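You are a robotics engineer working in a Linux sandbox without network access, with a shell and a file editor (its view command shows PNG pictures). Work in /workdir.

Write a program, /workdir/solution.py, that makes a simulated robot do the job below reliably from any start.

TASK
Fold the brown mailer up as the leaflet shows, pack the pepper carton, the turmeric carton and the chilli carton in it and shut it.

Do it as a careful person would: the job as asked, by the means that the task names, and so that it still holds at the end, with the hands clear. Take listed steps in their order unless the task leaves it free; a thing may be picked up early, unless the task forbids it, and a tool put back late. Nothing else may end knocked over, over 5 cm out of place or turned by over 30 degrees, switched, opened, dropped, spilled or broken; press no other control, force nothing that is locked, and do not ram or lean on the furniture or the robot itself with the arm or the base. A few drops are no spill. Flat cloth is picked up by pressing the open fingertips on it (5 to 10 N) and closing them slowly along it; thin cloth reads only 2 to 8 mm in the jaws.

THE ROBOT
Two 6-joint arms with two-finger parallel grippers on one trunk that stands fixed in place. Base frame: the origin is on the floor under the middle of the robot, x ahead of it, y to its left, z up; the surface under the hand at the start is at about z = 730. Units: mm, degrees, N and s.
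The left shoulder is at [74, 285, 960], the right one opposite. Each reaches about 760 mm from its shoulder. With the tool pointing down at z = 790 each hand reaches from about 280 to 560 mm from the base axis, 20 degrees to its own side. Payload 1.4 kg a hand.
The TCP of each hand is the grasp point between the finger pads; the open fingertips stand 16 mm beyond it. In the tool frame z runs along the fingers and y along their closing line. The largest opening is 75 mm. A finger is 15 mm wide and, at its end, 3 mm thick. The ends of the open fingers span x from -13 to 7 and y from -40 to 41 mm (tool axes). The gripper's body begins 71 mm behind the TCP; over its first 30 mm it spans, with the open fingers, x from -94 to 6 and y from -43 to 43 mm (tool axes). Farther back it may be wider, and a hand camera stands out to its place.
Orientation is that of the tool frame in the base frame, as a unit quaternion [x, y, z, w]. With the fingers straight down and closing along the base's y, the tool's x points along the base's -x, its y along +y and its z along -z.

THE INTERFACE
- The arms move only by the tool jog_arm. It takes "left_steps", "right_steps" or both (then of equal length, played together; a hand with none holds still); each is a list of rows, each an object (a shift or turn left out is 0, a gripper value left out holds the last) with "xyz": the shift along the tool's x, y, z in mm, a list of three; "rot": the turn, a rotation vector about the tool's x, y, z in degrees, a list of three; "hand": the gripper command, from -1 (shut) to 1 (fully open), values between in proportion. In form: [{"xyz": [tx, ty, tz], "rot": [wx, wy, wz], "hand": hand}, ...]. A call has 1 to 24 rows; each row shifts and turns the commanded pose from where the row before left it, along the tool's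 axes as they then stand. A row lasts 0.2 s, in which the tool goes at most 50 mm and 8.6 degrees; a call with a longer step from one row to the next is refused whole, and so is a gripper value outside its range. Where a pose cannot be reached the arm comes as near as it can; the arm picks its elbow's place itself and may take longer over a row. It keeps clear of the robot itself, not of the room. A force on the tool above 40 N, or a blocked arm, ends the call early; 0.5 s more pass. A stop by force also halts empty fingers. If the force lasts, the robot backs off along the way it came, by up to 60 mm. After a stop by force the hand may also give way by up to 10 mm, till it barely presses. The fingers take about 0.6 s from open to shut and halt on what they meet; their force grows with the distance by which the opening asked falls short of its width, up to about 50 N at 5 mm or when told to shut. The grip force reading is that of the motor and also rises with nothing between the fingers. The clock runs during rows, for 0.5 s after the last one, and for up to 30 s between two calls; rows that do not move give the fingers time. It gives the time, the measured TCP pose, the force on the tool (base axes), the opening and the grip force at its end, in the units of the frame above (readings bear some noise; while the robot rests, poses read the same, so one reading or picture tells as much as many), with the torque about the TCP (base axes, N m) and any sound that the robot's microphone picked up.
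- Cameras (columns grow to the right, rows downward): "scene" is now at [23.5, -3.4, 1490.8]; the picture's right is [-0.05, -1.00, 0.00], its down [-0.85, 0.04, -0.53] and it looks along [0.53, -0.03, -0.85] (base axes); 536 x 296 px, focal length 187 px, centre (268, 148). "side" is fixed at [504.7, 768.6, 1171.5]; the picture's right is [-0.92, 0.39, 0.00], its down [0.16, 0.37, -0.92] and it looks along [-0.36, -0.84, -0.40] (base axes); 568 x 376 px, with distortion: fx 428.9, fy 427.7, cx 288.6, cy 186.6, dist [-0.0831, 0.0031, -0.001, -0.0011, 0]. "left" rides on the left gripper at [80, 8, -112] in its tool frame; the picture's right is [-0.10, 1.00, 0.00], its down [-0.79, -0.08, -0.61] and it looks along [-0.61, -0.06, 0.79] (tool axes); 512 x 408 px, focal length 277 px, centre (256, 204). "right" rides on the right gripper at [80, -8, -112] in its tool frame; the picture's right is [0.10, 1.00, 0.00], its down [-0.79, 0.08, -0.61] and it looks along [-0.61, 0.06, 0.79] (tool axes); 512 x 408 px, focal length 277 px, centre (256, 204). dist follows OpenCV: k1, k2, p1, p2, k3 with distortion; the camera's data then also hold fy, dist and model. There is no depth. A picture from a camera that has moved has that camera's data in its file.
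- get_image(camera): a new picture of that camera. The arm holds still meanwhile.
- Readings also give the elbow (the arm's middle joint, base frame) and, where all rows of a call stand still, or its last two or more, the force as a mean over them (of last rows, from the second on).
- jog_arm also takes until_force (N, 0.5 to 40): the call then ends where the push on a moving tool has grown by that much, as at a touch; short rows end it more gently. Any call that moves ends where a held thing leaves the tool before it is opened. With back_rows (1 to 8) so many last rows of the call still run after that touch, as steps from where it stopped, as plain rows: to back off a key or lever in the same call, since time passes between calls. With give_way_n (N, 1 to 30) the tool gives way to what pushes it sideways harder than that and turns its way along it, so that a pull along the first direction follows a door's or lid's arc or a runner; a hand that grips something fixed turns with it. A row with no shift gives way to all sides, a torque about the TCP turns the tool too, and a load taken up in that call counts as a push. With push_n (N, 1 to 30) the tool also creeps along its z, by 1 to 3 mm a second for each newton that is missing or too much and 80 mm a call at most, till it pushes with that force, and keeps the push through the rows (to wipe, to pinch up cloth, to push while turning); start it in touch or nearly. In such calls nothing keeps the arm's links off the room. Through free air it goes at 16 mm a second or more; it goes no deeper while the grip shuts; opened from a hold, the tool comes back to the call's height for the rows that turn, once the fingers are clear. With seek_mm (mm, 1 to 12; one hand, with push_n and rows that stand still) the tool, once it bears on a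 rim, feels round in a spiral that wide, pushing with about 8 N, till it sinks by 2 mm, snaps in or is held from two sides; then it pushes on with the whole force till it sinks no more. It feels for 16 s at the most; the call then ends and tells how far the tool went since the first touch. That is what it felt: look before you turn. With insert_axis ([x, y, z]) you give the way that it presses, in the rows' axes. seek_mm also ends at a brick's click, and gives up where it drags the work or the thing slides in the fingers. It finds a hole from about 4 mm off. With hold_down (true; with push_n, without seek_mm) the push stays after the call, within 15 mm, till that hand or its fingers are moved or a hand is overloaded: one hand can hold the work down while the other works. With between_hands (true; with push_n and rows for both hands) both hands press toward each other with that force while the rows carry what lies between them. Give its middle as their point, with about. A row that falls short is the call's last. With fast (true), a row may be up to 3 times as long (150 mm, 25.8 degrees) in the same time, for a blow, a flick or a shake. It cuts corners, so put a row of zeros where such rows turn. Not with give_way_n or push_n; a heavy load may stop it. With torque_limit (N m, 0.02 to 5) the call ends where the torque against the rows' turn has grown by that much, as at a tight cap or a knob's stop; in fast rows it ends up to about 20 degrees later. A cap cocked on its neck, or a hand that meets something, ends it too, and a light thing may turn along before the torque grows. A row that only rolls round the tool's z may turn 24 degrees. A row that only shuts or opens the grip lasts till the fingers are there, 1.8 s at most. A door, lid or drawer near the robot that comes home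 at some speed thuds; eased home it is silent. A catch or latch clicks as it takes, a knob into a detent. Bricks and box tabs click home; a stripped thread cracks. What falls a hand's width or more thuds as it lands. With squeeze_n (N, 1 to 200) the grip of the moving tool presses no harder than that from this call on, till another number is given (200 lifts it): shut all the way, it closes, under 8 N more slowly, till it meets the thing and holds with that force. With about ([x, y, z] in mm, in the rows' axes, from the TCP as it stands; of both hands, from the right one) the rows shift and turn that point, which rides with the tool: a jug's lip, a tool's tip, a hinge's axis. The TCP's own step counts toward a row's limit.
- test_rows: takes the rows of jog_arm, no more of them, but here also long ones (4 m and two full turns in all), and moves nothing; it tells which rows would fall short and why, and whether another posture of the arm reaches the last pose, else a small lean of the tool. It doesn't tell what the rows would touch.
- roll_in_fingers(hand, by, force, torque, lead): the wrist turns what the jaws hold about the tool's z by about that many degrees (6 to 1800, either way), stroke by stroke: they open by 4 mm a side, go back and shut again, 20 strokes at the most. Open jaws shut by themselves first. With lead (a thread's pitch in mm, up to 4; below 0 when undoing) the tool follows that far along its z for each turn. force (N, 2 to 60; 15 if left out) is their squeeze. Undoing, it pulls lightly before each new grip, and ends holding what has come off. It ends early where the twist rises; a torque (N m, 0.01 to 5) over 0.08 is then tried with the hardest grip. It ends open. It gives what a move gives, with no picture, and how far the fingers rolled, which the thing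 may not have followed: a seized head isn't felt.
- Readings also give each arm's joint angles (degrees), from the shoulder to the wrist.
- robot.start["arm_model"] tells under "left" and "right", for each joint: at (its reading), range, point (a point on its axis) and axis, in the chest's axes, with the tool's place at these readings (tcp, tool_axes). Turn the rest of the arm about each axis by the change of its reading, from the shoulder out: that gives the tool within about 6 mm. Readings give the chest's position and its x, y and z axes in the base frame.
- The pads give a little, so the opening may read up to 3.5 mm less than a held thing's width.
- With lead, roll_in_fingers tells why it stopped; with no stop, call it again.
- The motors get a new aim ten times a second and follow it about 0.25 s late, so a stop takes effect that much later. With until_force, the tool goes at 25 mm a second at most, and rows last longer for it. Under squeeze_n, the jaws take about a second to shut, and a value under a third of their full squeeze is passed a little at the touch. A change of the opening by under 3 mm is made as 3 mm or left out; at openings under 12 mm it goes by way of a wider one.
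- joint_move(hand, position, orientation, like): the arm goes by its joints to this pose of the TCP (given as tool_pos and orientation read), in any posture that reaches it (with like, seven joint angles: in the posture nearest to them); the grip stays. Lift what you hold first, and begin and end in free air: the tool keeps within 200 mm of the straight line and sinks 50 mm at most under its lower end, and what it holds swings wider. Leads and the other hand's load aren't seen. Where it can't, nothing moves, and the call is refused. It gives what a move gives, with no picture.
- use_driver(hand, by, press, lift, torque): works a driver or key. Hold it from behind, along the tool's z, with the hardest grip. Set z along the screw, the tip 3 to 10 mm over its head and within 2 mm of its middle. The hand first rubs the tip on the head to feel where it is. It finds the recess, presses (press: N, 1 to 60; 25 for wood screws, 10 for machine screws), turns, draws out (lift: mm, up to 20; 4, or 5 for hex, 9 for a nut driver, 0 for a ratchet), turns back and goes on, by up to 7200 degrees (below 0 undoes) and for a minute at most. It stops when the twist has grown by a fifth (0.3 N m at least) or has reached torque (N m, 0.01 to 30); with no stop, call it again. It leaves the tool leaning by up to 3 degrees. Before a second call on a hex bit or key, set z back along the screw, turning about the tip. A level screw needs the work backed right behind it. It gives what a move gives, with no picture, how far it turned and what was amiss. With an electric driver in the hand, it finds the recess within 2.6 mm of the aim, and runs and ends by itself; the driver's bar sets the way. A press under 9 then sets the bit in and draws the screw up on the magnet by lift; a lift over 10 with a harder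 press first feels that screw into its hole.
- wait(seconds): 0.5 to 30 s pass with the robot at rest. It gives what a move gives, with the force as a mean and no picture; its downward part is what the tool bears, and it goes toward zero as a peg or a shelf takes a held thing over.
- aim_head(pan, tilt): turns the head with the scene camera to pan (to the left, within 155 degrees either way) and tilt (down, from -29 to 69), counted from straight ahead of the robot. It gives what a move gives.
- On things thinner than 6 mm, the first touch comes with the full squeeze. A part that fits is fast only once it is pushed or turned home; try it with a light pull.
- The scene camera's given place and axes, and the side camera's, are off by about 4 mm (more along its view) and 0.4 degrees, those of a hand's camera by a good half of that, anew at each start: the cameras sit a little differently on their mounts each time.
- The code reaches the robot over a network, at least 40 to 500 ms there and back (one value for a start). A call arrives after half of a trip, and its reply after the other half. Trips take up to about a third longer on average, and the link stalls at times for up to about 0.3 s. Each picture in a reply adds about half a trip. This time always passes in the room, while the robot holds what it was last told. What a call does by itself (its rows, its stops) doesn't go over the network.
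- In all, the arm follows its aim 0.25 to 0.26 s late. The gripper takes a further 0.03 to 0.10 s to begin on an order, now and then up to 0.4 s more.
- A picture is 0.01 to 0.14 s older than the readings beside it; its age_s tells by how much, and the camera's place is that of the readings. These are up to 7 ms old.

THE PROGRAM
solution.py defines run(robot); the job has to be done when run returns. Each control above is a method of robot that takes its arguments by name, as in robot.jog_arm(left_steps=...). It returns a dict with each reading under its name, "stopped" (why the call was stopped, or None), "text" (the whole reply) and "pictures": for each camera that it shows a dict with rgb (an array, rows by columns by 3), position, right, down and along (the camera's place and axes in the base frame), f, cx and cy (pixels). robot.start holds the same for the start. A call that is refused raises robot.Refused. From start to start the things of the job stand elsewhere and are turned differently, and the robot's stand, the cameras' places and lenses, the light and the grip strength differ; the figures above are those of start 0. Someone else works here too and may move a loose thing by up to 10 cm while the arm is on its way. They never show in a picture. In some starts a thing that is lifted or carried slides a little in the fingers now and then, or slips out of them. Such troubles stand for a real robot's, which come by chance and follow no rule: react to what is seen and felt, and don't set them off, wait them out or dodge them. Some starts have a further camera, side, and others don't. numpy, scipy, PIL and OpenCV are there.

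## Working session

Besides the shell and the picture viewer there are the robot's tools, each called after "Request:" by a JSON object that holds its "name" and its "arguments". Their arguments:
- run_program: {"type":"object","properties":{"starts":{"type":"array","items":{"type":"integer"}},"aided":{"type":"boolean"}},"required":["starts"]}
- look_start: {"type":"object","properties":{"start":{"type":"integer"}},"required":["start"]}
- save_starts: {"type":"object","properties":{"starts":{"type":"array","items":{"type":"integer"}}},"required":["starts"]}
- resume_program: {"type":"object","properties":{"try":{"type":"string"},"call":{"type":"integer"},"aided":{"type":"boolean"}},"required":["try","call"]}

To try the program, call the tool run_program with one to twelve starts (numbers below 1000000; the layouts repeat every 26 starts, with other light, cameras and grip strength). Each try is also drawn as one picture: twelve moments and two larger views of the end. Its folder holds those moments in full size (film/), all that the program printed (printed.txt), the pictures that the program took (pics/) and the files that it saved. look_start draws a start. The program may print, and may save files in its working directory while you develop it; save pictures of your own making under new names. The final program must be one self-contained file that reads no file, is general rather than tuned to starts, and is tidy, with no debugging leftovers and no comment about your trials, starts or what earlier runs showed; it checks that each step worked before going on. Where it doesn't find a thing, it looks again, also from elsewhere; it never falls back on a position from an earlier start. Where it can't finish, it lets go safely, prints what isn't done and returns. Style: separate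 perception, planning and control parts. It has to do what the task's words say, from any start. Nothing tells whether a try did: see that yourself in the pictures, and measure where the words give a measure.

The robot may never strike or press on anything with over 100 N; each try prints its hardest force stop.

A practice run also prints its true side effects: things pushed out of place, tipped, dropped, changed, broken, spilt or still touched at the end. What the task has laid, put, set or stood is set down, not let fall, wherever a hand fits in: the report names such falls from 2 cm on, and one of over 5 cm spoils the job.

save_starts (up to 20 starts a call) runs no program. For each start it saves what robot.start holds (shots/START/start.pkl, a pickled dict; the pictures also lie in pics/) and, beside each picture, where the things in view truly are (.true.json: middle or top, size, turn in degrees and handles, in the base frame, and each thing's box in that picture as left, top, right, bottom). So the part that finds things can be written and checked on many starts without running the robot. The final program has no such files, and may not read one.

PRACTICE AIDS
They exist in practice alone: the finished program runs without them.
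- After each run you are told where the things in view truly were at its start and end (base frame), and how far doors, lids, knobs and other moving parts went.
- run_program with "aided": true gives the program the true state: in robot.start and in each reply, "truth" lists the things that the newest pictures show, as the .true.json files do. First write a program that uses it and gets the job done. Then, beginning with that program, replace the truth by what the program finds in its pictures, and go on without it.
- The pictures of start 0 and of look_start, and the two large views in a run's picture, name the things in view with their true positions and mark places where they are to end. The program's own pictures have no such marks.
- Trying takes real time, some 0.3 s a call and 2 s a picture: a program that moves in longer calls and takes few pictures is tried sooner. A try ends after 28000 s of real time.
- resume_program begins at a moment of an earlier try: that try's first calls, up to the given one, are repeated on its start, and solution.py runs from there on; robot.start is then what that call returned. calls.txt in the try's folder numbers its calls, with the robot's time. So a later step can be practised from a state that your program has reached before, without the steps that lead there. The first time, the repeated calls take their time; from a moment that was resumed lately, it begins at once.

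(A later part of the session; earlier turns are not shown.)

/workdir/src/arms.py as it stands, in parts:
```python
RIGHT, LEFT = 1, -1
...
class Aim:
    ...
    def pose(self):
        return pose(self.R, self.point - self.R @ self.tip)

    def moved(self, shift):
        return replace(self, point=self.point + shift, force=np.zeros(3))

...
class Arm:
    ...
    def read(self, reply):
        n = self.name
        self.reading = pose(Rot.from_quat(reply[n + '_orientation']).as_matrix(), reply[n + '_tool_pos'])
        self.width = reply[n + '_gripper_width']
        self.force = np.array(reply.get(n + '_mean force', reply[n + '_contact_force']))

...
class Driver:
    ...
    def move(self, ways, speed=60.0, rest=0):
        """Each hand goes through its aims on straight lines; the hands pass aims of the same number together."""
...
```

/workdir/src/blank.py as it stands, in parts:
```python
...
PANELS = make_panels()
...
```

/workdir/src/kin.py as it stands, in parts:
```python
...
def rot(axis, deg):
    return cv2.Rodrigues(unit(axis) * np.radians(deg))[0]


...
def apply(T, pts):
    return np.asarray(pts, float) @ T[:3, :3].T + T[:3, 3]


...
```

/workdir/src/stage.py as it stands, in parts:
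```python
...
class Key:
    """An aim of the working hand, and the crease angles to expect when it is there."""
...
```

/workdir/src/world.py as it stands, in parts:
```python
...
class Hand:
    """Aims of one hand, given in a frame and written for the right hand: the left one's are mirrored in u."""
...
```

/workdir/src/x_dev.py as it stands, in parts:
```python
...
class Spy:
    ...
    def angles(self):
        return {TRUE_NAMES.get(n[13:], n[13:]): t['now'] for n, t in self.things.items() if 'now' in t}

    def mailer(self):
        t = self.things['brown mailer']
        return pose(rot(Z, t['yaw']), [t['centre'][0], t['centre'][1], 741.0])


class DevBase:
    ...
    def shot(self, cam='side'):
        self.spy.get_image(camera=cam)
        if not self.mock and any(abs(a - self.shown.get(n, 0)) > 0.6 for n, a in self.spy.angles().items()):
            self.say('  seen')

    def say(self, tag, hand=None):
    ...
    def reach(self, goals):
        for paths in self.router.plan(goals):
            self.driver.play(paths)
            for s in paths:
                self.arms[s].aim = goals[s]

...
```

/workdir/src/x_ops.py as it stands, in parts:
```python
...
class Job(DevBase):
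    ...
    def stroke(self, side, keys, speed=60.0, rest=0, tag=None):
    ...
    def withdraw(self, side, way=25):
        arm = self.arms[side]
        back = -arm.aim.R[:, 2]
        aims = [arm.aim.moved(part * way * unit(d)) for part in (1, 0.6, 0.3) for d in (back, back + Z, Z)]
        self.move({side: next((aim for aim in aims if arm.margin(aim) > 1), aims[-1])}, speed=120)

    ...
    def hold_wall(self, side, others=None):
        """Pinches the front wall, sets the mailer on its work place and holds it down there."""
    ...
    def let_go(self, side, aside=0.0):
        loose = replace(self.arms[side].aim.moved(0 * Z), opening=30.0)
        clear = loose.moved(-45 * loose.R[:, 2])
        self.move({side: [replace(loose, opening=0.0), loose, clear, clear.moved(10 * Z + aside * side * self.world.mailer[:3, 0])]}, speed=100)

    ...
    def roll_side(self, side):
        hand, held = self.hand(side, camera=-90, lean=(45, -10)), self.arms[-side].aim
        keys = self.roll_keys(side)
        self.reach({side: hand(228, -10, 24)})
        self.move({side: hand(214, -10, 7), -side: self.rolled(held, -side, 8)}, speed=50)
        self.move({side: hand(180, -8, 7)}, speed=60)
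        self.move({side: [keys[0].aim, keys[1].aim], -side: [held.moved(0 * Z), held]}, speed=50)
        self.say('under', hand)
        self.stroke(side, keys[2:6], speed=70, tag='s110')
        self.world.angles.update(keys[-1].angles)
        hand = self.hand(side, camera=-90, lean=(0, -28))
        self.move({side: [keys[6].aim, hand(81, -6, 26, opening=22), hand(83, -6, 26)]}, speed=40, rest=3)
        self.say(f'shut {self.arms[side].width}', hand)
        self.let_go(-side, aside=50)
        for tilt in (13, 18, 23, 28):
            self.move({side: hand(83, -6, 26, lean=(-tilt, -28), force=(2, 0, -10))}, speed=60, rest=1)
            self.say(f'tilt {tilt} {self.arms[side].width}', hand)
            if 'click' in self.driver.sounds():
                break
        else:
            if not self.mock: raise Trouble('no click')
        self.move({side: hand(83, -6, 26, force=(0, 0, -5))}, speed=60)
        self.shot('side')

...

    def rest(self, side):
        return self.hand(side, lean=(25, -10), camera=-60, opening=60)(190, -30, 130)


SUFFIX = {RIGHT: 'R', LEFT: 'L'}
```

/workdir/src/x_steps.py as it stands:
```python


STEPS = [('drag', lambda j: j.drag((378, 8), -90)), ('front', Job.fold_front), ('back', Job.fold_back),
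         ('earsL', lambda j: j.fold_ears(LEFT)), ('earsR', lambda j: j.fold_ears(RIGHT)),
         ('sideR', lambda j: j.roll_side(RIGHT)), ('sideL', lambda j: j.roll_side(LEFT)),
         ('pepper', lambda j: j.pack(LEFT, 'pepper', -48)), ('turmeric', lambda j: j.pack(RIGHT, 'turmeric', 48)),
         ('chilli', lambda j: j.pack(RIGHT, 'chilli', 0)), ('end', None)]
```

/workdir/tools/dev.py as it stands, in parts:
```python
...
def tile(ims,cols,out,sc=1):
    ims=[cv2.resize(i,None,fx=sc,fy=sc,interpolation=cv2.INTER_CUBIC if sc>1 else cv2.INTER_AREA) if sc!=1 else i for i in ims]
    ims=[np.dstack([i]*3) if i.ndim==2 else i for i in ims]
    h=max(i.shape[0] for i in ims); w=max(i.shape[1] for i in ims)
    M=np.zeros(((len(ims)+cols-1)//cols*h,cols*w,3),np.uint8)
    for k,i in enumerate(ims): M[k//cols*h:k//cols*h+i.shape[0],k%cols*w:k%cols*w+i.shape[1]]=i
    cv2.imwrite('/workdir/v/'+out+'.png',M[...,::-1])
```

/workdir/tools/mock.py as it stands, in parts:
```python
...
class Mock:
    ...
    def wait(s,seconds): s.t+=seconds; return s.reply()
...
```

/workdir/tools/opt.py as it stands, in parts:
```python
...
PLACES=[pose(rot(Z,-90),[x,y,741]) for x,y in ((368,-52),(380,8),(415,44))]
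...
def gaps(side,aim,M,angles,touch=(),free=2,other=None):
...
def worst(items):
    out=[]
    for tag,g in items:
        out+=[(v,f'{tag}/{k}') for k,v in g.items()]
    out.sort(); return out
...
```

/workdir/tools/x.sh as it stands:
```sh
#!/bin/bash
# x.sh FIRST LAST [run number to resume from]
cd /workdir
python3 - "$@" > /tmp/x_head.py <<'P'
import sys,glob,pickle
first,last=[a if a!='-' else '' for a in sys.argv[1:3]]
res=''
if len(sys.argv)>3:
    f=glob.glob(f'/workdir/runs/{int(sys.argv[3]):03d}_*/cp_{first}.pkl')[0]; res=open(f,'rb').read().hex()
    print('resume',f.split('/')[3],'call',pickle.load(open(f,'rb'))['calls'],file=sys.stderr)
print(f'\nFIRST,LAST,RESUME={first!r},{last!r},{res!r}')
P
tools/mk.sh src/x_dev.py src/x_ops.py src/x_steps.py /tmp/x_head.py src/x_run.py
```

View /workdir/v/a.png

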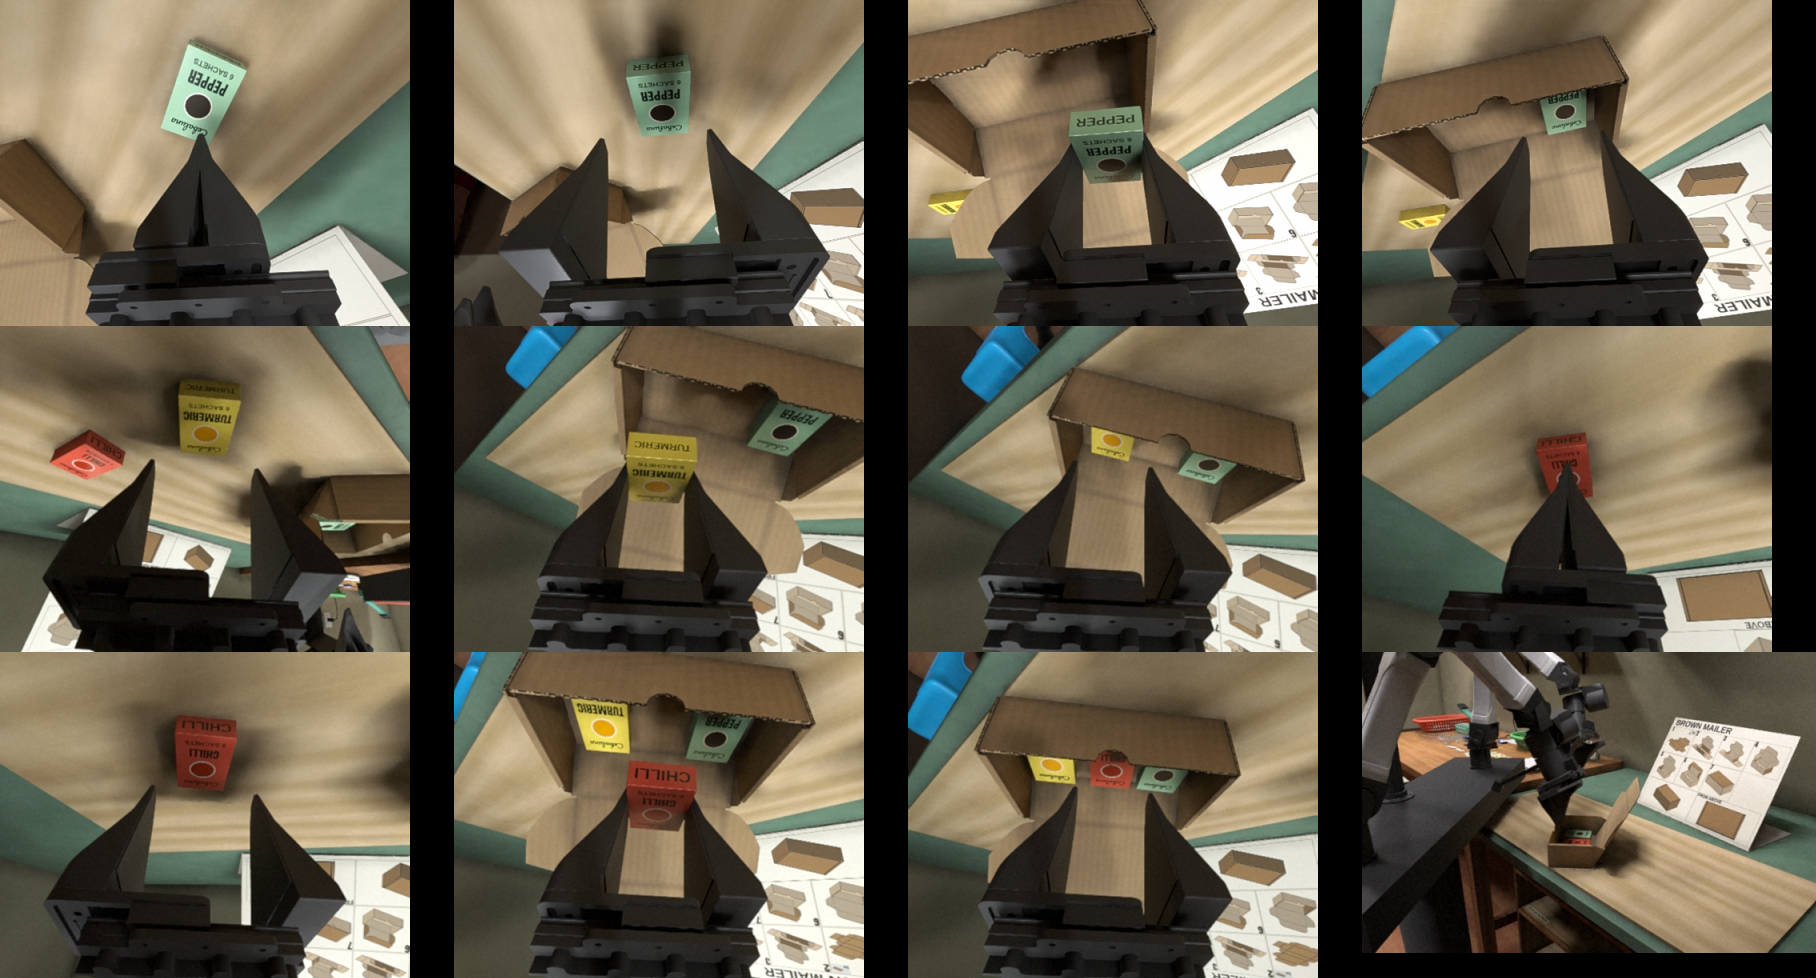

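```bash
cd /workdir && cat > /tmp/p3.py <<'E'
exec(open('/workdir/tools/opt.py').read())
def lidf(M,b,a): return M@pose(rot(X,a-90),[0,46+52*np.cos(np.radians(b)),52*np.sin(np.radians(b))])
BOX={k:90 for k in PANELS}
for b,a in ((59,59),(59,75),(80,90),(90,105),(90,120)):
    for lean in (45,55,62,70):
        out=[]
        for M in PLACES:
            for side in (RIGHT,LEFT):
                A=dict(BOX,back=b,lid=a-b,tuck=0,wingR=0,wingL=0)
                g=gaps(side,Hand(lidf(M,b,a),side,lean=(lean,0),camera=0,opening=40)(58,0,35),M,A,touch=('wingR','wingL','lid','tuck'),free=12)
                v,k=worst([('',g)])[0]; out.append(f'{k[1:]}={v:.0f}')
        print(b,a,lean,' '.join(f'{o:14s}' for o in out))
E
python3 /tmp/p3.py
```

```text
59 59 45 j4=-1          tuck:body=6    reach=-99      j4=-9          reach=-99      reach=-99     
59 59 55 j4=11          wingL:body=11  wingR:body=11  wingL:body=11  reach=-99      reach=-99     
59 59 62 wingR:body=10  wingL:body=10  wingR:body=10  wingL:body=10  wingR:body=10  reach=-99     
59 59 70 wingR:body=11  wingL:body=11  wingR:body=11  wingL:body=11  wingR:body=11  j4=7          
59 75 45 tuck:body=6    tuck:body=6    tuck:body=6    tuck:body=6    tuck:body=6    tuck:body=6   
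59 75 55 wingR:body=11  wingL:body=11  wingR:body=11  wingL:body=11  wingR:body=11  wingL:body=11 
59 75 62 wingR:body=10  wingL:body=10  wingR:body=10  wingL:body=10  wingR:body=10  wingL:body=10 
59 75 70 wingR:body=11  wingL:body=11  wingR:body=11  wingL:body=11  wingR:body=11  wingL:body=11 
80 90 45 tuck:body=6    tuck:body=6    tuck:body=6    tuck:body=6    tuck:body=6    tuck:body=6   
80 90 55 wingR:body=11  wingL:body=11  wingR:body=11  wingL:body=11  wingR:body=11  wingL:body=11 
80 90 62 wingR:body=10  wingL:body=10  wingR:body=10  wingL:body=10  wingR:body=10  wingL:body=10 
80 90 70 wingR:body=11  wingL:body=11  wingR:body=11  wingL:body=11  wingR:body=11  wingL:body=11 
90 105 45 tuck:body=6    tuck:body=6    tuck:body=6    tuck:body=6    tuck:body=6    tuck:body=6   
90 105 55 wingR:body=11  wingL:body=11  wingR:body=11  wingL:body=11  wingR:body=11  wingL:body=11 
90 105 62 wingR:body=10  wingL:body=10  wingR:body=10  wingL:body=10  wingR:body=10  wingL:body=10 
90 105 70 wingR:body=11  wingL:body=11  wingR:body=11  wingL:body=11  wingR:body=11  wingL:body=11 
90 120 45 tuck:body=6    tuck:body=6    tuck:body=6    tuck:body=6    tuck:body=6    tuck:body=6   
90 120 55 wingR:body=11  wingL:body=11  wingR:body=11  wingL:body=11  wingR:body=11  wingL:body=11 
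90 120 62 wingR:body=10  wingL:body=10  wingR:body=10  wingL:body=10  wingR:body=10  wingL:body=10 
90 120 70 wingR:body=11  wingL:body=11  wingR:body=11  wingL:body=11  wingR:body=11  wingL:body=11 
```

```bash
cd /workdir && cat > /tmp/p3.py <<'E'
exec(open('/workdir/tools/opt.py').read())
def lidf(M,b,a): return M@pose(rot(X,a-90),[0,46+52*np.cos(np.radians(b)),52*np.sin(np.radians(b))])
BOX={k:90 for k in PANELS}
for b,a in ((90,135),(90,148),(90,158)):
    for lean in (45,52,58,65):
        out=[]
        for M in PLACES:
            for side in (RIGHT,LEFT):
                A=dict(BOX,back=b,lid=a-b,tuck=110,wingR=180,wingL=180)
                g=gaps(side,Hand(lidf(M,b,a),side,lean=(lean,0),camera=0,opening=4)(58,0,45),M,A,touch=('wingR','wingL','lid'),free=12)
                g={k:v for k,v in g.items() if not k.startswith('tuck')}
                v,k=worst([('',g)])[0]; out.append(f'{k[1:]}={v:.0f}')
        print(b,a,lean,' '.join(f'{o:14s}' for o in out))
E
python3 /tmp/p3.py
```

```text
90 135 45 j3=-8          j3=11          j3=5           j3=2           j3=23          j3=8          
90 135 52 j3=-8          j3=9           j3=4           j3=1           j3=21          j3=9          
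90 135 58 j3=-7          j3=8           j3=4           j3=1           j3=21          j3=10         
90 135 65 j3=-3          j3=8           j3=5           j3=3           j3=22          j3=14         
90 148 45 j3=-19         j3=3           j3=-4          j3=-8          j3=13          j3=-3         
90 148 52 j3=-17         j3=1           j3=-5          j3=-7          j3=13          j3=-1         
90 148 58 j3=-15         j3=2           j3=-3          j3=-6          j3=13          j3=1          
90 148 65 j3=-10         j4=-4          j4=-4          j4=-4          j4=10          j3=6          
90 158 45 j4=-41         j4=-10         j4=-20         j4=-24         j4=-1          j4=-17        
90 158 52 j4=-43         j4=-18         j4=-25         j4=-29         j4=-6          j4=-18        
90 158 58 j4=-42         j4=-23         j4=-28         j4=-31         j4=-9          j4=-18        
90 158 65 j4=-37         j4=-27         j4=-30         j4=-31         j4=-12         j4=-15        
```

```bash
cd /workdir && python3 - <<'E'
s=open('src/x_ops.py').read()
s=s.replace('''        self.move({side: hand(83, -6, 26, force=(0, 0, -5))}, speed=60)
''','''        self.move({side: [hand(81, -6, 26, lean=(-tilt, -28), opening=27), hand(83, -6, 26, opening=27)]}, speed=100)
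        if side == RIGHT:
            self.move({side: [hand(83, -6, 26), hand(83, -6, 26, force=(0, 0, -5))]}, speed=60)
        else:
            self.withdraw(side, 50)
''')
new='''    def lid_frame(self, back, slope):
        """The frame of the lid's crease: u along it, z along the lid and v out of its outer face."""
        back = np.radians(back)
        return self.world.mailer @ pose(rot(X, slope - 90), [0, 46 + 52 * np.cos(back), 52 * np.sin(back)])

    def lid_grip(self, side, back, slope):
        return Hand(self.lid_frame(back, slope), side, lean=(68, 0), camera=0)(50, 0, 44)

    def take_lid(self, side):
        back, slope = self.world.angles['back'], self.world.angles['back'] + self.world.angles['lid']
        grip = replace(self.lid_grip(side, back, slope), R=self.lid_grip(side, back, max(slope, 72)).R, opening=60.0)
        self.reach({side: grip.moved(-90 * grip.R[:, 2]), -side: self.rest(-side)})
        self.move({side: grip}, speed=90)
        self.move({side: [replace(self.lid_grip(side, 68, 78), opening=12.0), self.lid_grip(side, 84, 94)]}, speed=50, rest=2)
        self.world.angles.update(back=84, lid=10)
        self.say(f'lid held {self.arms[side].width}')

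    def fold_wing(self, side):
        hand, wing = Hand(self.lid_frame(84, 94), side, lean=(68, 0), camera=0), 'wing' + SUFFIX[side]

        def key(angle, radius, opening):
            c, s = np.cos(np.radians(angle)), np.sin(np.radians(angle))
            push = max(angle, 0) / 55 * (opening > 30)
            return Key(hand(77 + radius * c + 2 * s, 2 * c - radius * s, 47, force=(-push * s, -push * c, 0),
                            tip=(0, opening / 2 + 1, 16), opening=opening), {wing: max(angle, 0)})

        keys = [key(-40, 32, 50), key(0, 32, 50), key(45, 32, 52), key(90, 32, 56), key(125, 31, 52), key(150, 29, 34), key(165, 27, 16)]
        first = keys[0].aim
        if self.arms[side].aim.opening == 0 and self.world.angles[wing] < 40 and self.arms[side].aim.point[2] > 800 and self.gripping(side):
            self.release_lid(side, 84, 94)
        self.reach({side: first.moved(-30 * first.R[:, 2])})
        self.stroke(side, keys[:4], speed=70, tag='w90')
        self.stroke(side, keys[4:] + [Key(self.lid_grip(side, 84, 94), {wing: 180})], speed=50, rest=2, tag='w180')
        print('width', self.arms[side].width)
        self.shot('side')

    def gripping(self, side):
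        return np.linalg.norm(self.arms[side].aim.point - self.lid_grip(side, 84, 94).point) < 1

    def release_lid(self, side, back, slope):
        hand = Hand(self.lid_frame(back, slope), side, lean=(68, 0), camera=0)
        wide = hand(50, 2, 44, tip=(0, -28, 16), opening=56)
        self.move({side: [hand(50, 0, 44), wide, wide.moved(-45 * wide.R[:, 2] + 4 * hand.frame[:3, 1]), wide.moved(-75 * wide.R[:, 2] + 8 * hand.frame[:3, 1])]}, speed=70)
        wing = 'wing' + SUFFIX[side]
        self.world.angles[wing] = min(self.world.angles[wing], 94)
        self.say('released')

    def corner(self, side, slope, tuck, opening, lean, push=0.0, radius=33, back=90, inward=0.0):
        """The front finger on the tuck's outer face, with the other finger behind the lid."""
        lid = self.lid_frame(back, slope)
        c, s = np.cos(np.radians(tuck)), np.sin(np.radians(tuck))
        point = apply(lid, [0, 2 * c - radius * s, 90 - inward + radius * c + 2 * s])
        hand = Hand(pose(self.world.mailer[:3, :3] @ rot(X, lean), point), side, lean=(25, 0), camera=0, opening=opening, tip=(7, opening / 2 + 1, 16))
        return Key(replace(hand(12, 0, 0), force=-push * lid[:3, :3] @ [0, c, s]), {'back': back, 'lid': slope - back, 'tuck': max(tuck, 0)})

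    def close_lid(self, side):
        self.release_lid(side, 84, 94)
        self.shot('side')
        first = self.corner(side, 94, -35, 44, 0, back=84).aim
        self.move({-side: self.lid_grip(-side, 90, 118)})
        self.world.angles.update(back=90, lid=28)
        first = self.corner(side, 118, -35, 44, 0).aim
        self.reach({side: first})
        keys = [self.corner(side, 118, tuck, opening, 0, push) for tuck, opening, push in ((0, 44, 0), (35, 44, 2), (65, 44, 3), (95, 44, 4.5), (118, 42, 5))]
        self.stroke(side, keys, speed=60, tag='t118')
        self.shot('side')
        self.stroke(side, [self.corner(side, 118, 120, 33, 0, 0)], rest=2, tag='wedge')
        self.shot('side')
        self.release_lid(-side, 90, 118)
        self.shot('side'); self.shot(self.arms[-side].name)
        self.stroke(side, [self.corner(side, slope, 120, 33, lean, inward=2) for slope, lean in ((132, 12), (144, 22))], speed=40, tag='entry')
        self.shot('side'); self.shot(self.arms[-side].name)
        self.stroke(side, [self.corner(side, 157, 120, 33, 30, inward=2)], speed=40, tag='in')
        self.shot('side'); self.shot(self.arms[-side].name)

        def top(slope, opening, lean, force=0.0):
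            hand = Hand(pose(self.world.mailer[:3, :3] @ rot(X, lean), apply(self.lid_frame(90, slope), [0, 1.5, 58])), side, lean=(25, 0), camera=0,
                        opening=opening, tip=(7, -opening / 2 - 1, 16))
            return Key(replace(hand(12, 0, 0), force=-force * Z), {'lid': slope - 90, 'tuck': 120 - (slope - 157) * 30 / 23})

        self.stroke(side, [top(159, 36, 10, 2), top(165, 50, 0, 2)], speed=40, tag='down15')
        self.shot('side'); self.shot(self.arms[-side].name)
        self.stroke(side, [top(180, 50, -5, 6)], speed=40, rest=2, tag='shut')
        self.shot('side'); self.shot(self.arms[-side].name)
        self.withdraw(side, 60)
        self.driver.wait(1)
        self.shot('side'); self.shot('left'); self.shot('right')

'''
s=s.replace("    def rest(self, side):",new+"    def rest(self, side):")
open('src/x_ops.py','w').write(s)
s=open('src/x_steps.py').read()
s=s.replace("('end', None)","('end', lambda j: j.take_lid(LEFT)), ('wingR', lambda j: j.fold_wing(RIGHT)), ('wingL', lambda j: j.fold_wing(LEFT)),\n         ('close', lambda j: j.close_lid(RIGHT)), ('done', None)")
open('src/x_steps.py','w').write(s)
E
tools/x.sh end close 29 && python3 tools/mock.py w90.3 w180.3 t118.4 released entry.1 shut
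```

```text
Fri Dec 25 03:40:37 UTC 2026
== end
  3    8s lid held 0.0    l[lid:f3:-0 tuck:f4:-0 wingL:f5:-1] 
== wingR
  5   12s w90.0           l[lid:f3:-0 tuck:f4:-0 wingL:f5:-1] 
  6   12s w90.1           r[wingR:f1:-2] l[lid:f3:-0 tuck:f4:-0 wingL:f5:-1] 
  7   13s w90.2           r[wingR:f1:3] l[lid:f3:-0 tuck:f4:-0 wingL:f5:-1] 
  8   13s w90.3           r[wingR:f0:3] l[lid:f3:-0 tuck:f4:-0 wingL:f5:-1] 
  9   15s w180.0          r[wingR:f0:0] l[lid:f3:-0 tuck:f4:-0 wingL:f5:-1] 
 10   15s w180.1          r[wingR:f0:2] l[lid:f3:-0 tuck:f4:-0 wingL:f5:-1] 
 11   16s w180.2          r[wingR:f0:3] l[lid:f3:-0 tuck:f4:-0 wingL:f5:-1] 
 12   16s w180.3          r[lid:f0:-0 tuck:f3:-0 wingR:f0:-0] l[lid:f3:-0 tuck:f4:-0 wingL:f5:-1] 
width 0.0
== wingL
 14   19s released        r[lid:f0:-0 tuck:f3:-0 wingR:f0:-0] 
 16   23s w90.0           r[lid:f0:-0 tuck:f3:-0 wingR:f0:-0] 
 17   23s w90.1           r[lid:f0:-0 tuck:f3:-0 wingR:f0:-0] l[wingL:f1:-2] 
 18   23s w90.2           r[lid:f0:-0 tuck:f3:-0 wingR:f0:-0] l[wingL:f0:3] 
 19   24s w90.3           r[lid:f0:-0 tuck:f3:-0 wingR:f0:-0] l[wingL:f0:2] 
 20   25s w180.0          r[lid:f0:-0 tuck:f3:-0 wingR:f0:-0] l[wingL:f0:1] 
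 21   26s w180.1          r[lid:f0:-0 tuck:f3:-0 wingR:f0:-0] l[wingL:f0:2] 
 22   26s w180.2          r[lid:f0:-0 tuck:f3:-0 wingR:f0:-0] l[wingL:f0:3] 
 23   27s w180.3          r[lid:f0:-0 tuck:f3:-0 wingR:f0:-0] l[lid:f3:-0 tuck:f4:-0 wingL:f2:-0] 
width 0.0
== close
 25   30s released        l[lid:f3:-0 tuck:f4:-0 wingL:f2:-0] 
 29   35s t118.0          r[tuck:f0:4] l[lid:f3:-0 tuck:f4:-0 wingL:f2:-0] 
 30   36s t118.1          r[tuck:f0:4] l[lid:f3:-0 tuck:f3:-3 wingL:f2:-0] 
 31   36s t118.2          r[tuck:f0:3] l[lid:f3:-0 tuck:f3:-2 wingL:f2:-0] 
 32   37s t118.3          r[tuck:f0:-0] l[lid:f3:-0 tuck:f3:-0 wingL:f2:-0] 
 33   37s t118.4          r[tuck:f0:-1] l[lid:f3:-0 tuck:f3:-0 wingL:f2:-0] 
 35   38s wedge.0         r[lid:f0:3 tuck:f0:3] l[lid:f3:-0 tuck:f3:-0 wingL:f2:-0] 
 37   41s released        r[lid:f0:3 tuck:f0:3]   !!lm=3j3
 40   43s entry.0         r[lid:f0:1 tuck:f0:2]   !!lm=4j3
 41   43s entry.1         r[lid:f0:1 tuck:f0:2]   !!lm=4j3
 44   45s in.0            r[lid:f0:1 tuck:f0:1]   !!lm=4j3
 47   47s down15.0        r[lid:f0:2]   !!lm=4j3
 48   47s down15.1        r[lid:f0:2]   !!lm=4j3
 51   48s shut.0          r[lid:f0:1]   !!lm=4j3
time 51resume 029_start1 call 125
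```

```bash
cd /workdir && sed -i 's/(50, 0, 44)/(53, 0, 39)/g; s/hand(50, 2, 44/hand(53, 2, 39/; s/2 \* c - radius \* s, 47/2 * c - radius * s, 44/; s/key(165, 27, 16)/key(165, 26, 16)/' src/x_ops.py && tools/x.sh end close 29 && python3 tools/mock.py w90.3 t118.4 entry.1 shut | tail -1
```

```text
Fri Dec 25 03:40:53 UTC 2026
time 51resume 029_start1 call 125
```

View /workdir/v/m.png

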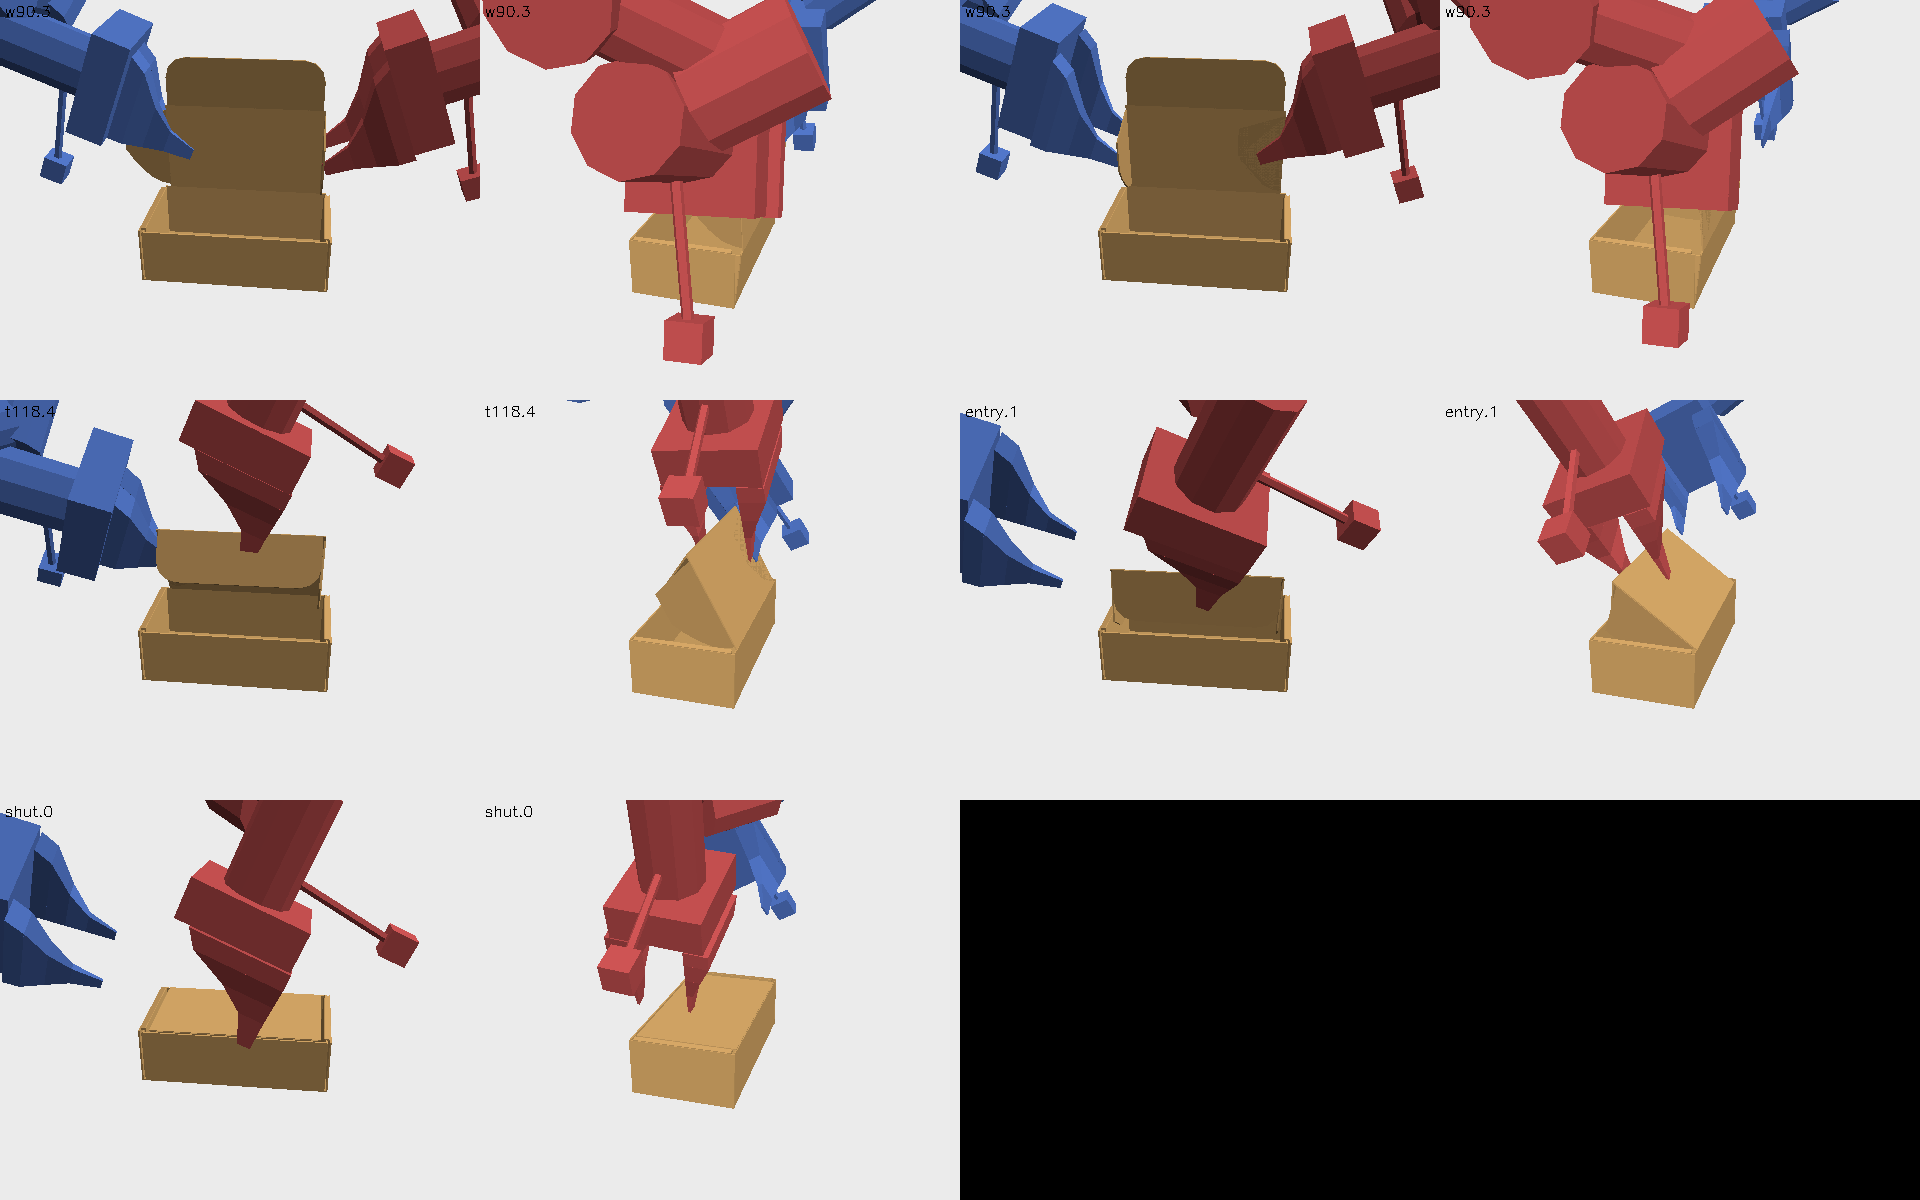

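Request:
{"name": "resume_program", "arguments": {"try": "029_start1", "call": 125, "aided": true}}

```text
start 1: the program ran to its end; ended at 335 s after 41 calls; force stops 0; side effects: parcel flap is still touched; picture: runs/030_start1/film.png
truly, at the start (base frame, mm): brown mailer middle [401.0, 5.0, 741.0], turned -45.0 degrees; pepper carton middle [256.0, 248.0, 748.0], turned -132.0 degrees; brown mailer inside top [404.0, 8.0, 742.0], turned -45.0 degrees; turmeric carton middle [552.0, -187.0, 748.0], turned -11.0 degrees; chilli carton middle [677.0, -146.0, 748.0], turned -64.0 degrees; brown mailer front wall middle [350.0, -46.0, 741.0], turned to 0.0 degrees (shut 90.0, open 0.0); brown mailer right front ear middle [424.0, -117.0, 741.0], turned to -0.0 degrees (shut 90.0, open 0.0); brown mailer left inner wall middle [282.0, 124.0, 741.0], turned to -0.0 degrees (shut 90.0, open 0.0); brown mailer left wall top middle [302.0, 104.0, 741.0], turned to -0.0 degrees (shut 90.0, open 0.0); brown mailer left outer wall middle [322.0, 84.0, 741.0], turned to 0.0 degrees (shut 90.0, open 0.0); brown mailer left back ear middle [378.0, 128.0, 741.0], turned to 0.0 degrees (shut 90.0, open 0.0); brown mailer left front ear middle [278.0, 28.0, 741.0], turned to -0.0 degrees (shut 90.0, open 0.0); brown mailer left lid wing middle [434.0, 175.0, 741.0], turned to 0.0 degrees (shut 90.0, open 0.0); brown mailer right outer wall middle [480.0, -74.0, 741.0], turned to 0.0 degrees (shut 90.0, open 0.0); brown mailer right wall top middle [500.0, -94.0, 741.0], turned to -0.0 degrees (shut 90.0, open 0.0); brown mailer back wall middle [452.0, 56.0, 741.0], turned to -0.0 degrees (shut 90.0, open 0.0)
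truly, at the end (base frame, mm): brown mailer middle [335.0, -24.0, 741.0], turned -90.0 degrees; pepper carton middle [334.0, 29.0, 751.0], turned -92.0 degrees; turmeric carton middle [342.0, -72.0, 750.0], turned -93.0 degrees; chilli carton middle [341.0, -18.0, 751.0], turned -91.0 degrees; brown mailer tuck flap middle [306.0, -24.0, 855.0], turned to 5.3 degrees (shut 90.0, open 0.0); brown mailer lid middle [362.0, -24.0, 817.0], turned to 73.4 degrees (shut 90.0, open 0.0); brown mailer right lid wing middle [351.0, -97.0, 802.0], turned to 103.2 degrees (shut 90.0, open 0.0); brown mailer left wall top middle [334.0, 60.0, 794.0], turned to 76.1 degrees (shut 90.0, open 0.0); brown mailer left lid wing middle [350.0, 49.0, 802.0], turned to 103.3 degrees (shut 90.0, open 0.0); brown mailer right wall top middle [335.0, -108.0, 793.0], turned to 80.4 degrees (shut 90.0, open 0.0); brown mailer left back ear middle [370.0, 60.0, 771.0], turned to 89.8 degrees (shut 90.0, open 0.0); brown mailer back wall middle [390.0, -24.0, 766.0], turned to 70.2 degrees (shut 90.0, open 0.0); brown mailer left outer wall middle [334.0, 62.0, 767.0], turned to 89.6 degrees (shut 90.0, open 0.0); brown mailer front wall middle [288.0, -24.0, 767.0], turned to 88.9 degrees (shut 90.0, open 0.0); brown mailer right back ear middle [371.0, -107.0, 770.0], turned to 89.8 degrees (shut 90.0, open 0.0); brown mailer right outer wall middle [335.0, -110.0, 767.0], turned to 89.5 degrees (shut 90.0, open 0.0)
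truly, parts that move: brown mailer front wall turns from 90 (shut) to 0 (open) degrees: 0 at the start, 0 to 89.8 on the way, 88.9 at the end; brown mailer right front ear turns from 90 (shut) to 0 (open) degrees: -0 at the start, -0 to 92.4 on the way, 89.4 at the end; brown mailer left inner wall turns from 90 (shut) to 0 (open) degrees: -0 at the start, -0 to 108.1 on the way, 102.9 at the end; brown mailer left wall top turns from 90 (shut) to 0 (open) degrees: -0 at the start, -0 to 76.1 on the way, 76.1 at the end; brown mailer left outer wall turns from 90 (shut) to 0 (open) degrees: 0 at the start, 0 to 90.6 on the way, 89.6 at the end; brown mailer left back ear turns from 90 (shut) to 0 (open) degrees: 0 at the start, 0 to 90.2 on the way, 89.8 at the end; brown mailer left front ear turns from 90 (shut) to 0 (open) degrees: -0 at the start, -0 to 92.5 on the way, 89.4 at the end; brown mailer left lid wing turns from 90 (shut) to 0 (open) degrees: 0 at the start, -0.9 to 130.3 on the way, 103.3 at the end
== checkpoint end 125
#3 280s lid held 1.7 M360,-2,-90 tilt1 front=89 fearR=89 innerL=103 topL=76 outerL=90 bearL=89 fearL=89 wingL=-1 outerR=90 topR=81 back=69 innerR=98 bearR=89 lid=23 wingR=18
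== checkpoint wingR 128
#5 286s w90 M358,-1,-91 bearR=90 wingR=97 |r [80.4 14.6 91.6] F[ 2.  3. -2.]
#6 289s w180 M364,1,-90 lid=24 wingR=172 |r [52.7 45.4 93.6] F[ 4. -3.  6.]
width 4.4
== checkpoint wingL 132
#8 292s released M363,6,-91 
#10 298s w90 M362,6,-92 lid=23 |l [79.  14.2 94.2] F[ 1.  2. -2.]
#11 301s w180 M365,4,-90 lid=25 |l [53.8 50.5 96.5] F[ 4. -0.  7.]
width 4.9
== checkpoint close 137
#13 304s released M367,1,-89 wingR=103
#17 312s t118 M362,1,-84 tilt16 lid=68 tuck=7 |r [ -1.3  12.  116.3] F[ 1. -1. 13.]
#19 314s wedge M361,1,-84 tilt18 lid=69 |r [ -2.2  10.7 115.8] F[-0.  5. 13.]
#21 318s released M371,-7,-92 lid=71 tuck=5
#23 318s   seen M371,-7,-92 wingL=103
#24 321s entry M370,-8,-92 lid=96 |r [ 10.6 -28.2  73.3] F[-1.  0.  6.]
#26 321s   seen M370,-8,-92 wingL=104 wingR=104
#27 323s in M382,-1,-91 wingL=106 lid=97 wingR=106 |r [  0.8 -17.8  69.7] F[ 3. -4. 14.]
#28 323s   seen M382,-1,-91 wingL=107 wingR=107
#29 323s   seen M382,-1,-91 wingL=108 wingR=108
#30 326s down15 M354,-8,-93 tilt6 wingL=114 back=70 lid=98 wingR=114 |r [ 9.1 -2.1 71.3] F[ 2. -1.  5.]
#32 326s   seen M354,-8,-93 tilt6 wingL=115 wingR=115
#33 329s shut M344,-12,-91 wingL=130 back=71 innerR=99 lid=105 wingR=130 |r [10.6 -8.4 52.2] F[1. 1. 8.]
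#38 333s   seen M335,-24,-90 wingL=103 lid=73 wingR=103
== checkpoint done 165
```

```bash
cd /workdir && ls runs/030_start1/pics/*.png | xargs -n1 basename | tr '\n' ' ' && python3 - <<'E'
import sys; sys.path.insert(0,'tools')
from dev import *
fs=sorted(glob.glob('runs/030_start1/pics/*side.png'))
tile([cv2.imread(f)[60:330,120:420,::-1] for f in fs[:12]],4,'a',1.55)
E
```

```text
161_right.png 169_side.png 175_side.png 177_side.png 181_side.png 183_side.png 186_side.png 187_left.png 189_side.png 190_left.png 192_side.png 193_left.png 195_side.png 196_left.png 198_side.png 199_left.png 202_side.png 203_left.png 204_right.png 206_side.png 
```

View /workdir/v/a.png

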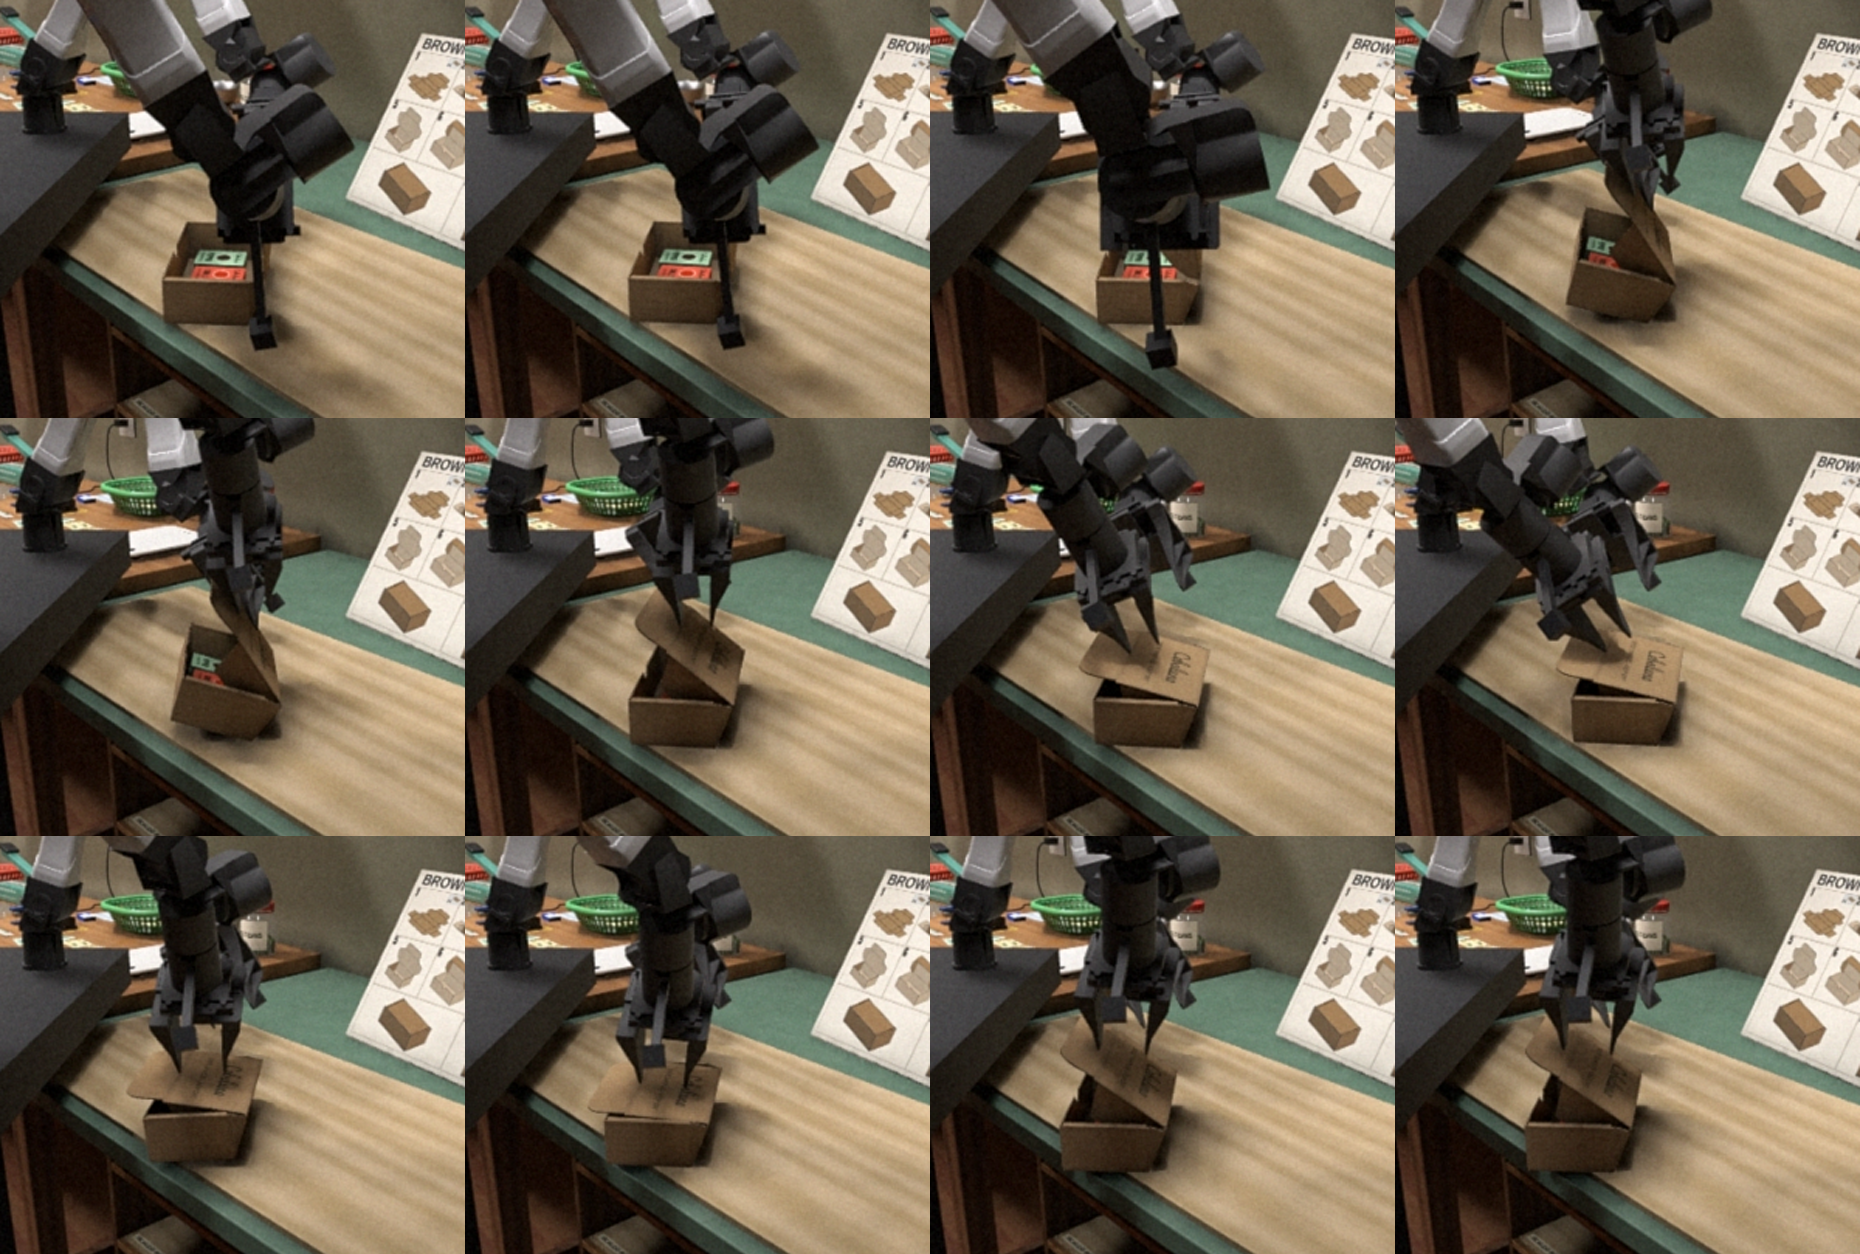

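```bash
cd /workdir && python3 - <<'E'
s=open('src/x_ops.py').read()
s=s.replace("lean=(68, 0), camera=0)(53, 0, 39)","lean=(70, 0), camera=0)(59, 0, 29)").replace("hand(53, 2, 39","hand(59, 2, 29").replace("hand(53, 0, 39)","hand(59, 0, 29)").replace("lean=(68, 0)","lean=(70, 0)")
s=s.replace("2 * c - radius * s, 44, force","2 * c - radius * s, 44 - max(angle - 90, 0) / 7, force").replace("key(150, 29, 34), key(165, 26, 16)","key(150, 27, 34), key(165, 22, 16)")
s=s.replace('''        self.stroke(side, keys[:4], speed=70, tag='w90')
''','''        self.stroke(side, keys[:4], speed=70, tag='w90')
        if side == RIGHT:
            for hold in (0, 2, 8):
                self.stroke(side, [key(135, 31, 50)], speed=70, tag='w135')
                if hold: self.driver.wait(hold)
                self.shot('left')
                self.stroke(side, [key(90, 32, 56), key(50, 34, 56)], speed=120, tag='back')
                self.shot('left')
                self.stroke(side, [key(90, 32, 56)], speed=120, tag='back')
''')
s=s.replace('''        self.reach({side: grip.moved(-90 * grip.R[:, 2]), -side: self.rest(-side)})
''','''        self.reach({side: grip.moved(-90 * grip.R[:, 2])})
''').replace('''    def take_lid(self, side):
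''','''    def take_lid(self, side):
        self.hold_wall(-side)
''').replace('''        self.say(f'lid held {self.arms[side].width}')
''','''        self.say(f'lid held {self.arms[side].width}', self.hand(side))
        for push in (0, 3, 6, 10):
            self.move({side: replace(self.lid_grip(side, 90, 92), force=-push * self.world.mailer[:3, 1])}, rest=1)
            self.shot('side')
            self.say(f'push {push}', self.hand(side))
        self.move({side: self.lid_grip(side, 88, 94)})
        self.let_go(-side)
        self.shot('side')
''').replace("84, 94","88, 94").replace("back=84","back=88")
s=s.replace("(95, 44, 4.5), (118, 42, 5)","(95, 44, 4.5), (112, 42, 5)").replace("118, 120, 33, 0, 0)","118, 113, 36, 0, 0)").replace("slope, 120, 33, lean","slope, 113, 36, lean").replace("157, 120, 33, 30","157, 113, 36, 30")
open('src/x_ops.py','w').write(s)
E
tools/x.sh end close 29 && python3 tools/mock.py | grep -E "!!|TROU|time|t118"
```

```text
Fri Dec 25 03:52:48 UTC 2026
 63   75s t118.0          r[tuck:f0:4] l[lid:f1:-0 wingL:f1:-0] 
 64   75s t118.1          r[tuck:f0:4] l[lid:f1:-0 wingL:f1:-0] 
 65   76s t118.2          r[tuck:f0:3] l[lid:f1:-0 wingL:f1:-0] 
 66   76s t118.3          r[tuck:f0:-0] l[lid:f1:-0 wingL:f1:-0] 
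 67   76s t118.4          r[tuck:f0:1] l[lid:f1:-0 tuck:f3:7 wingL:f1:-0] 
 71   80s released        r[lid:f0:5 tuck:f0:3]   !!lm=5j3
time 90resume 029_start1 call 125
```

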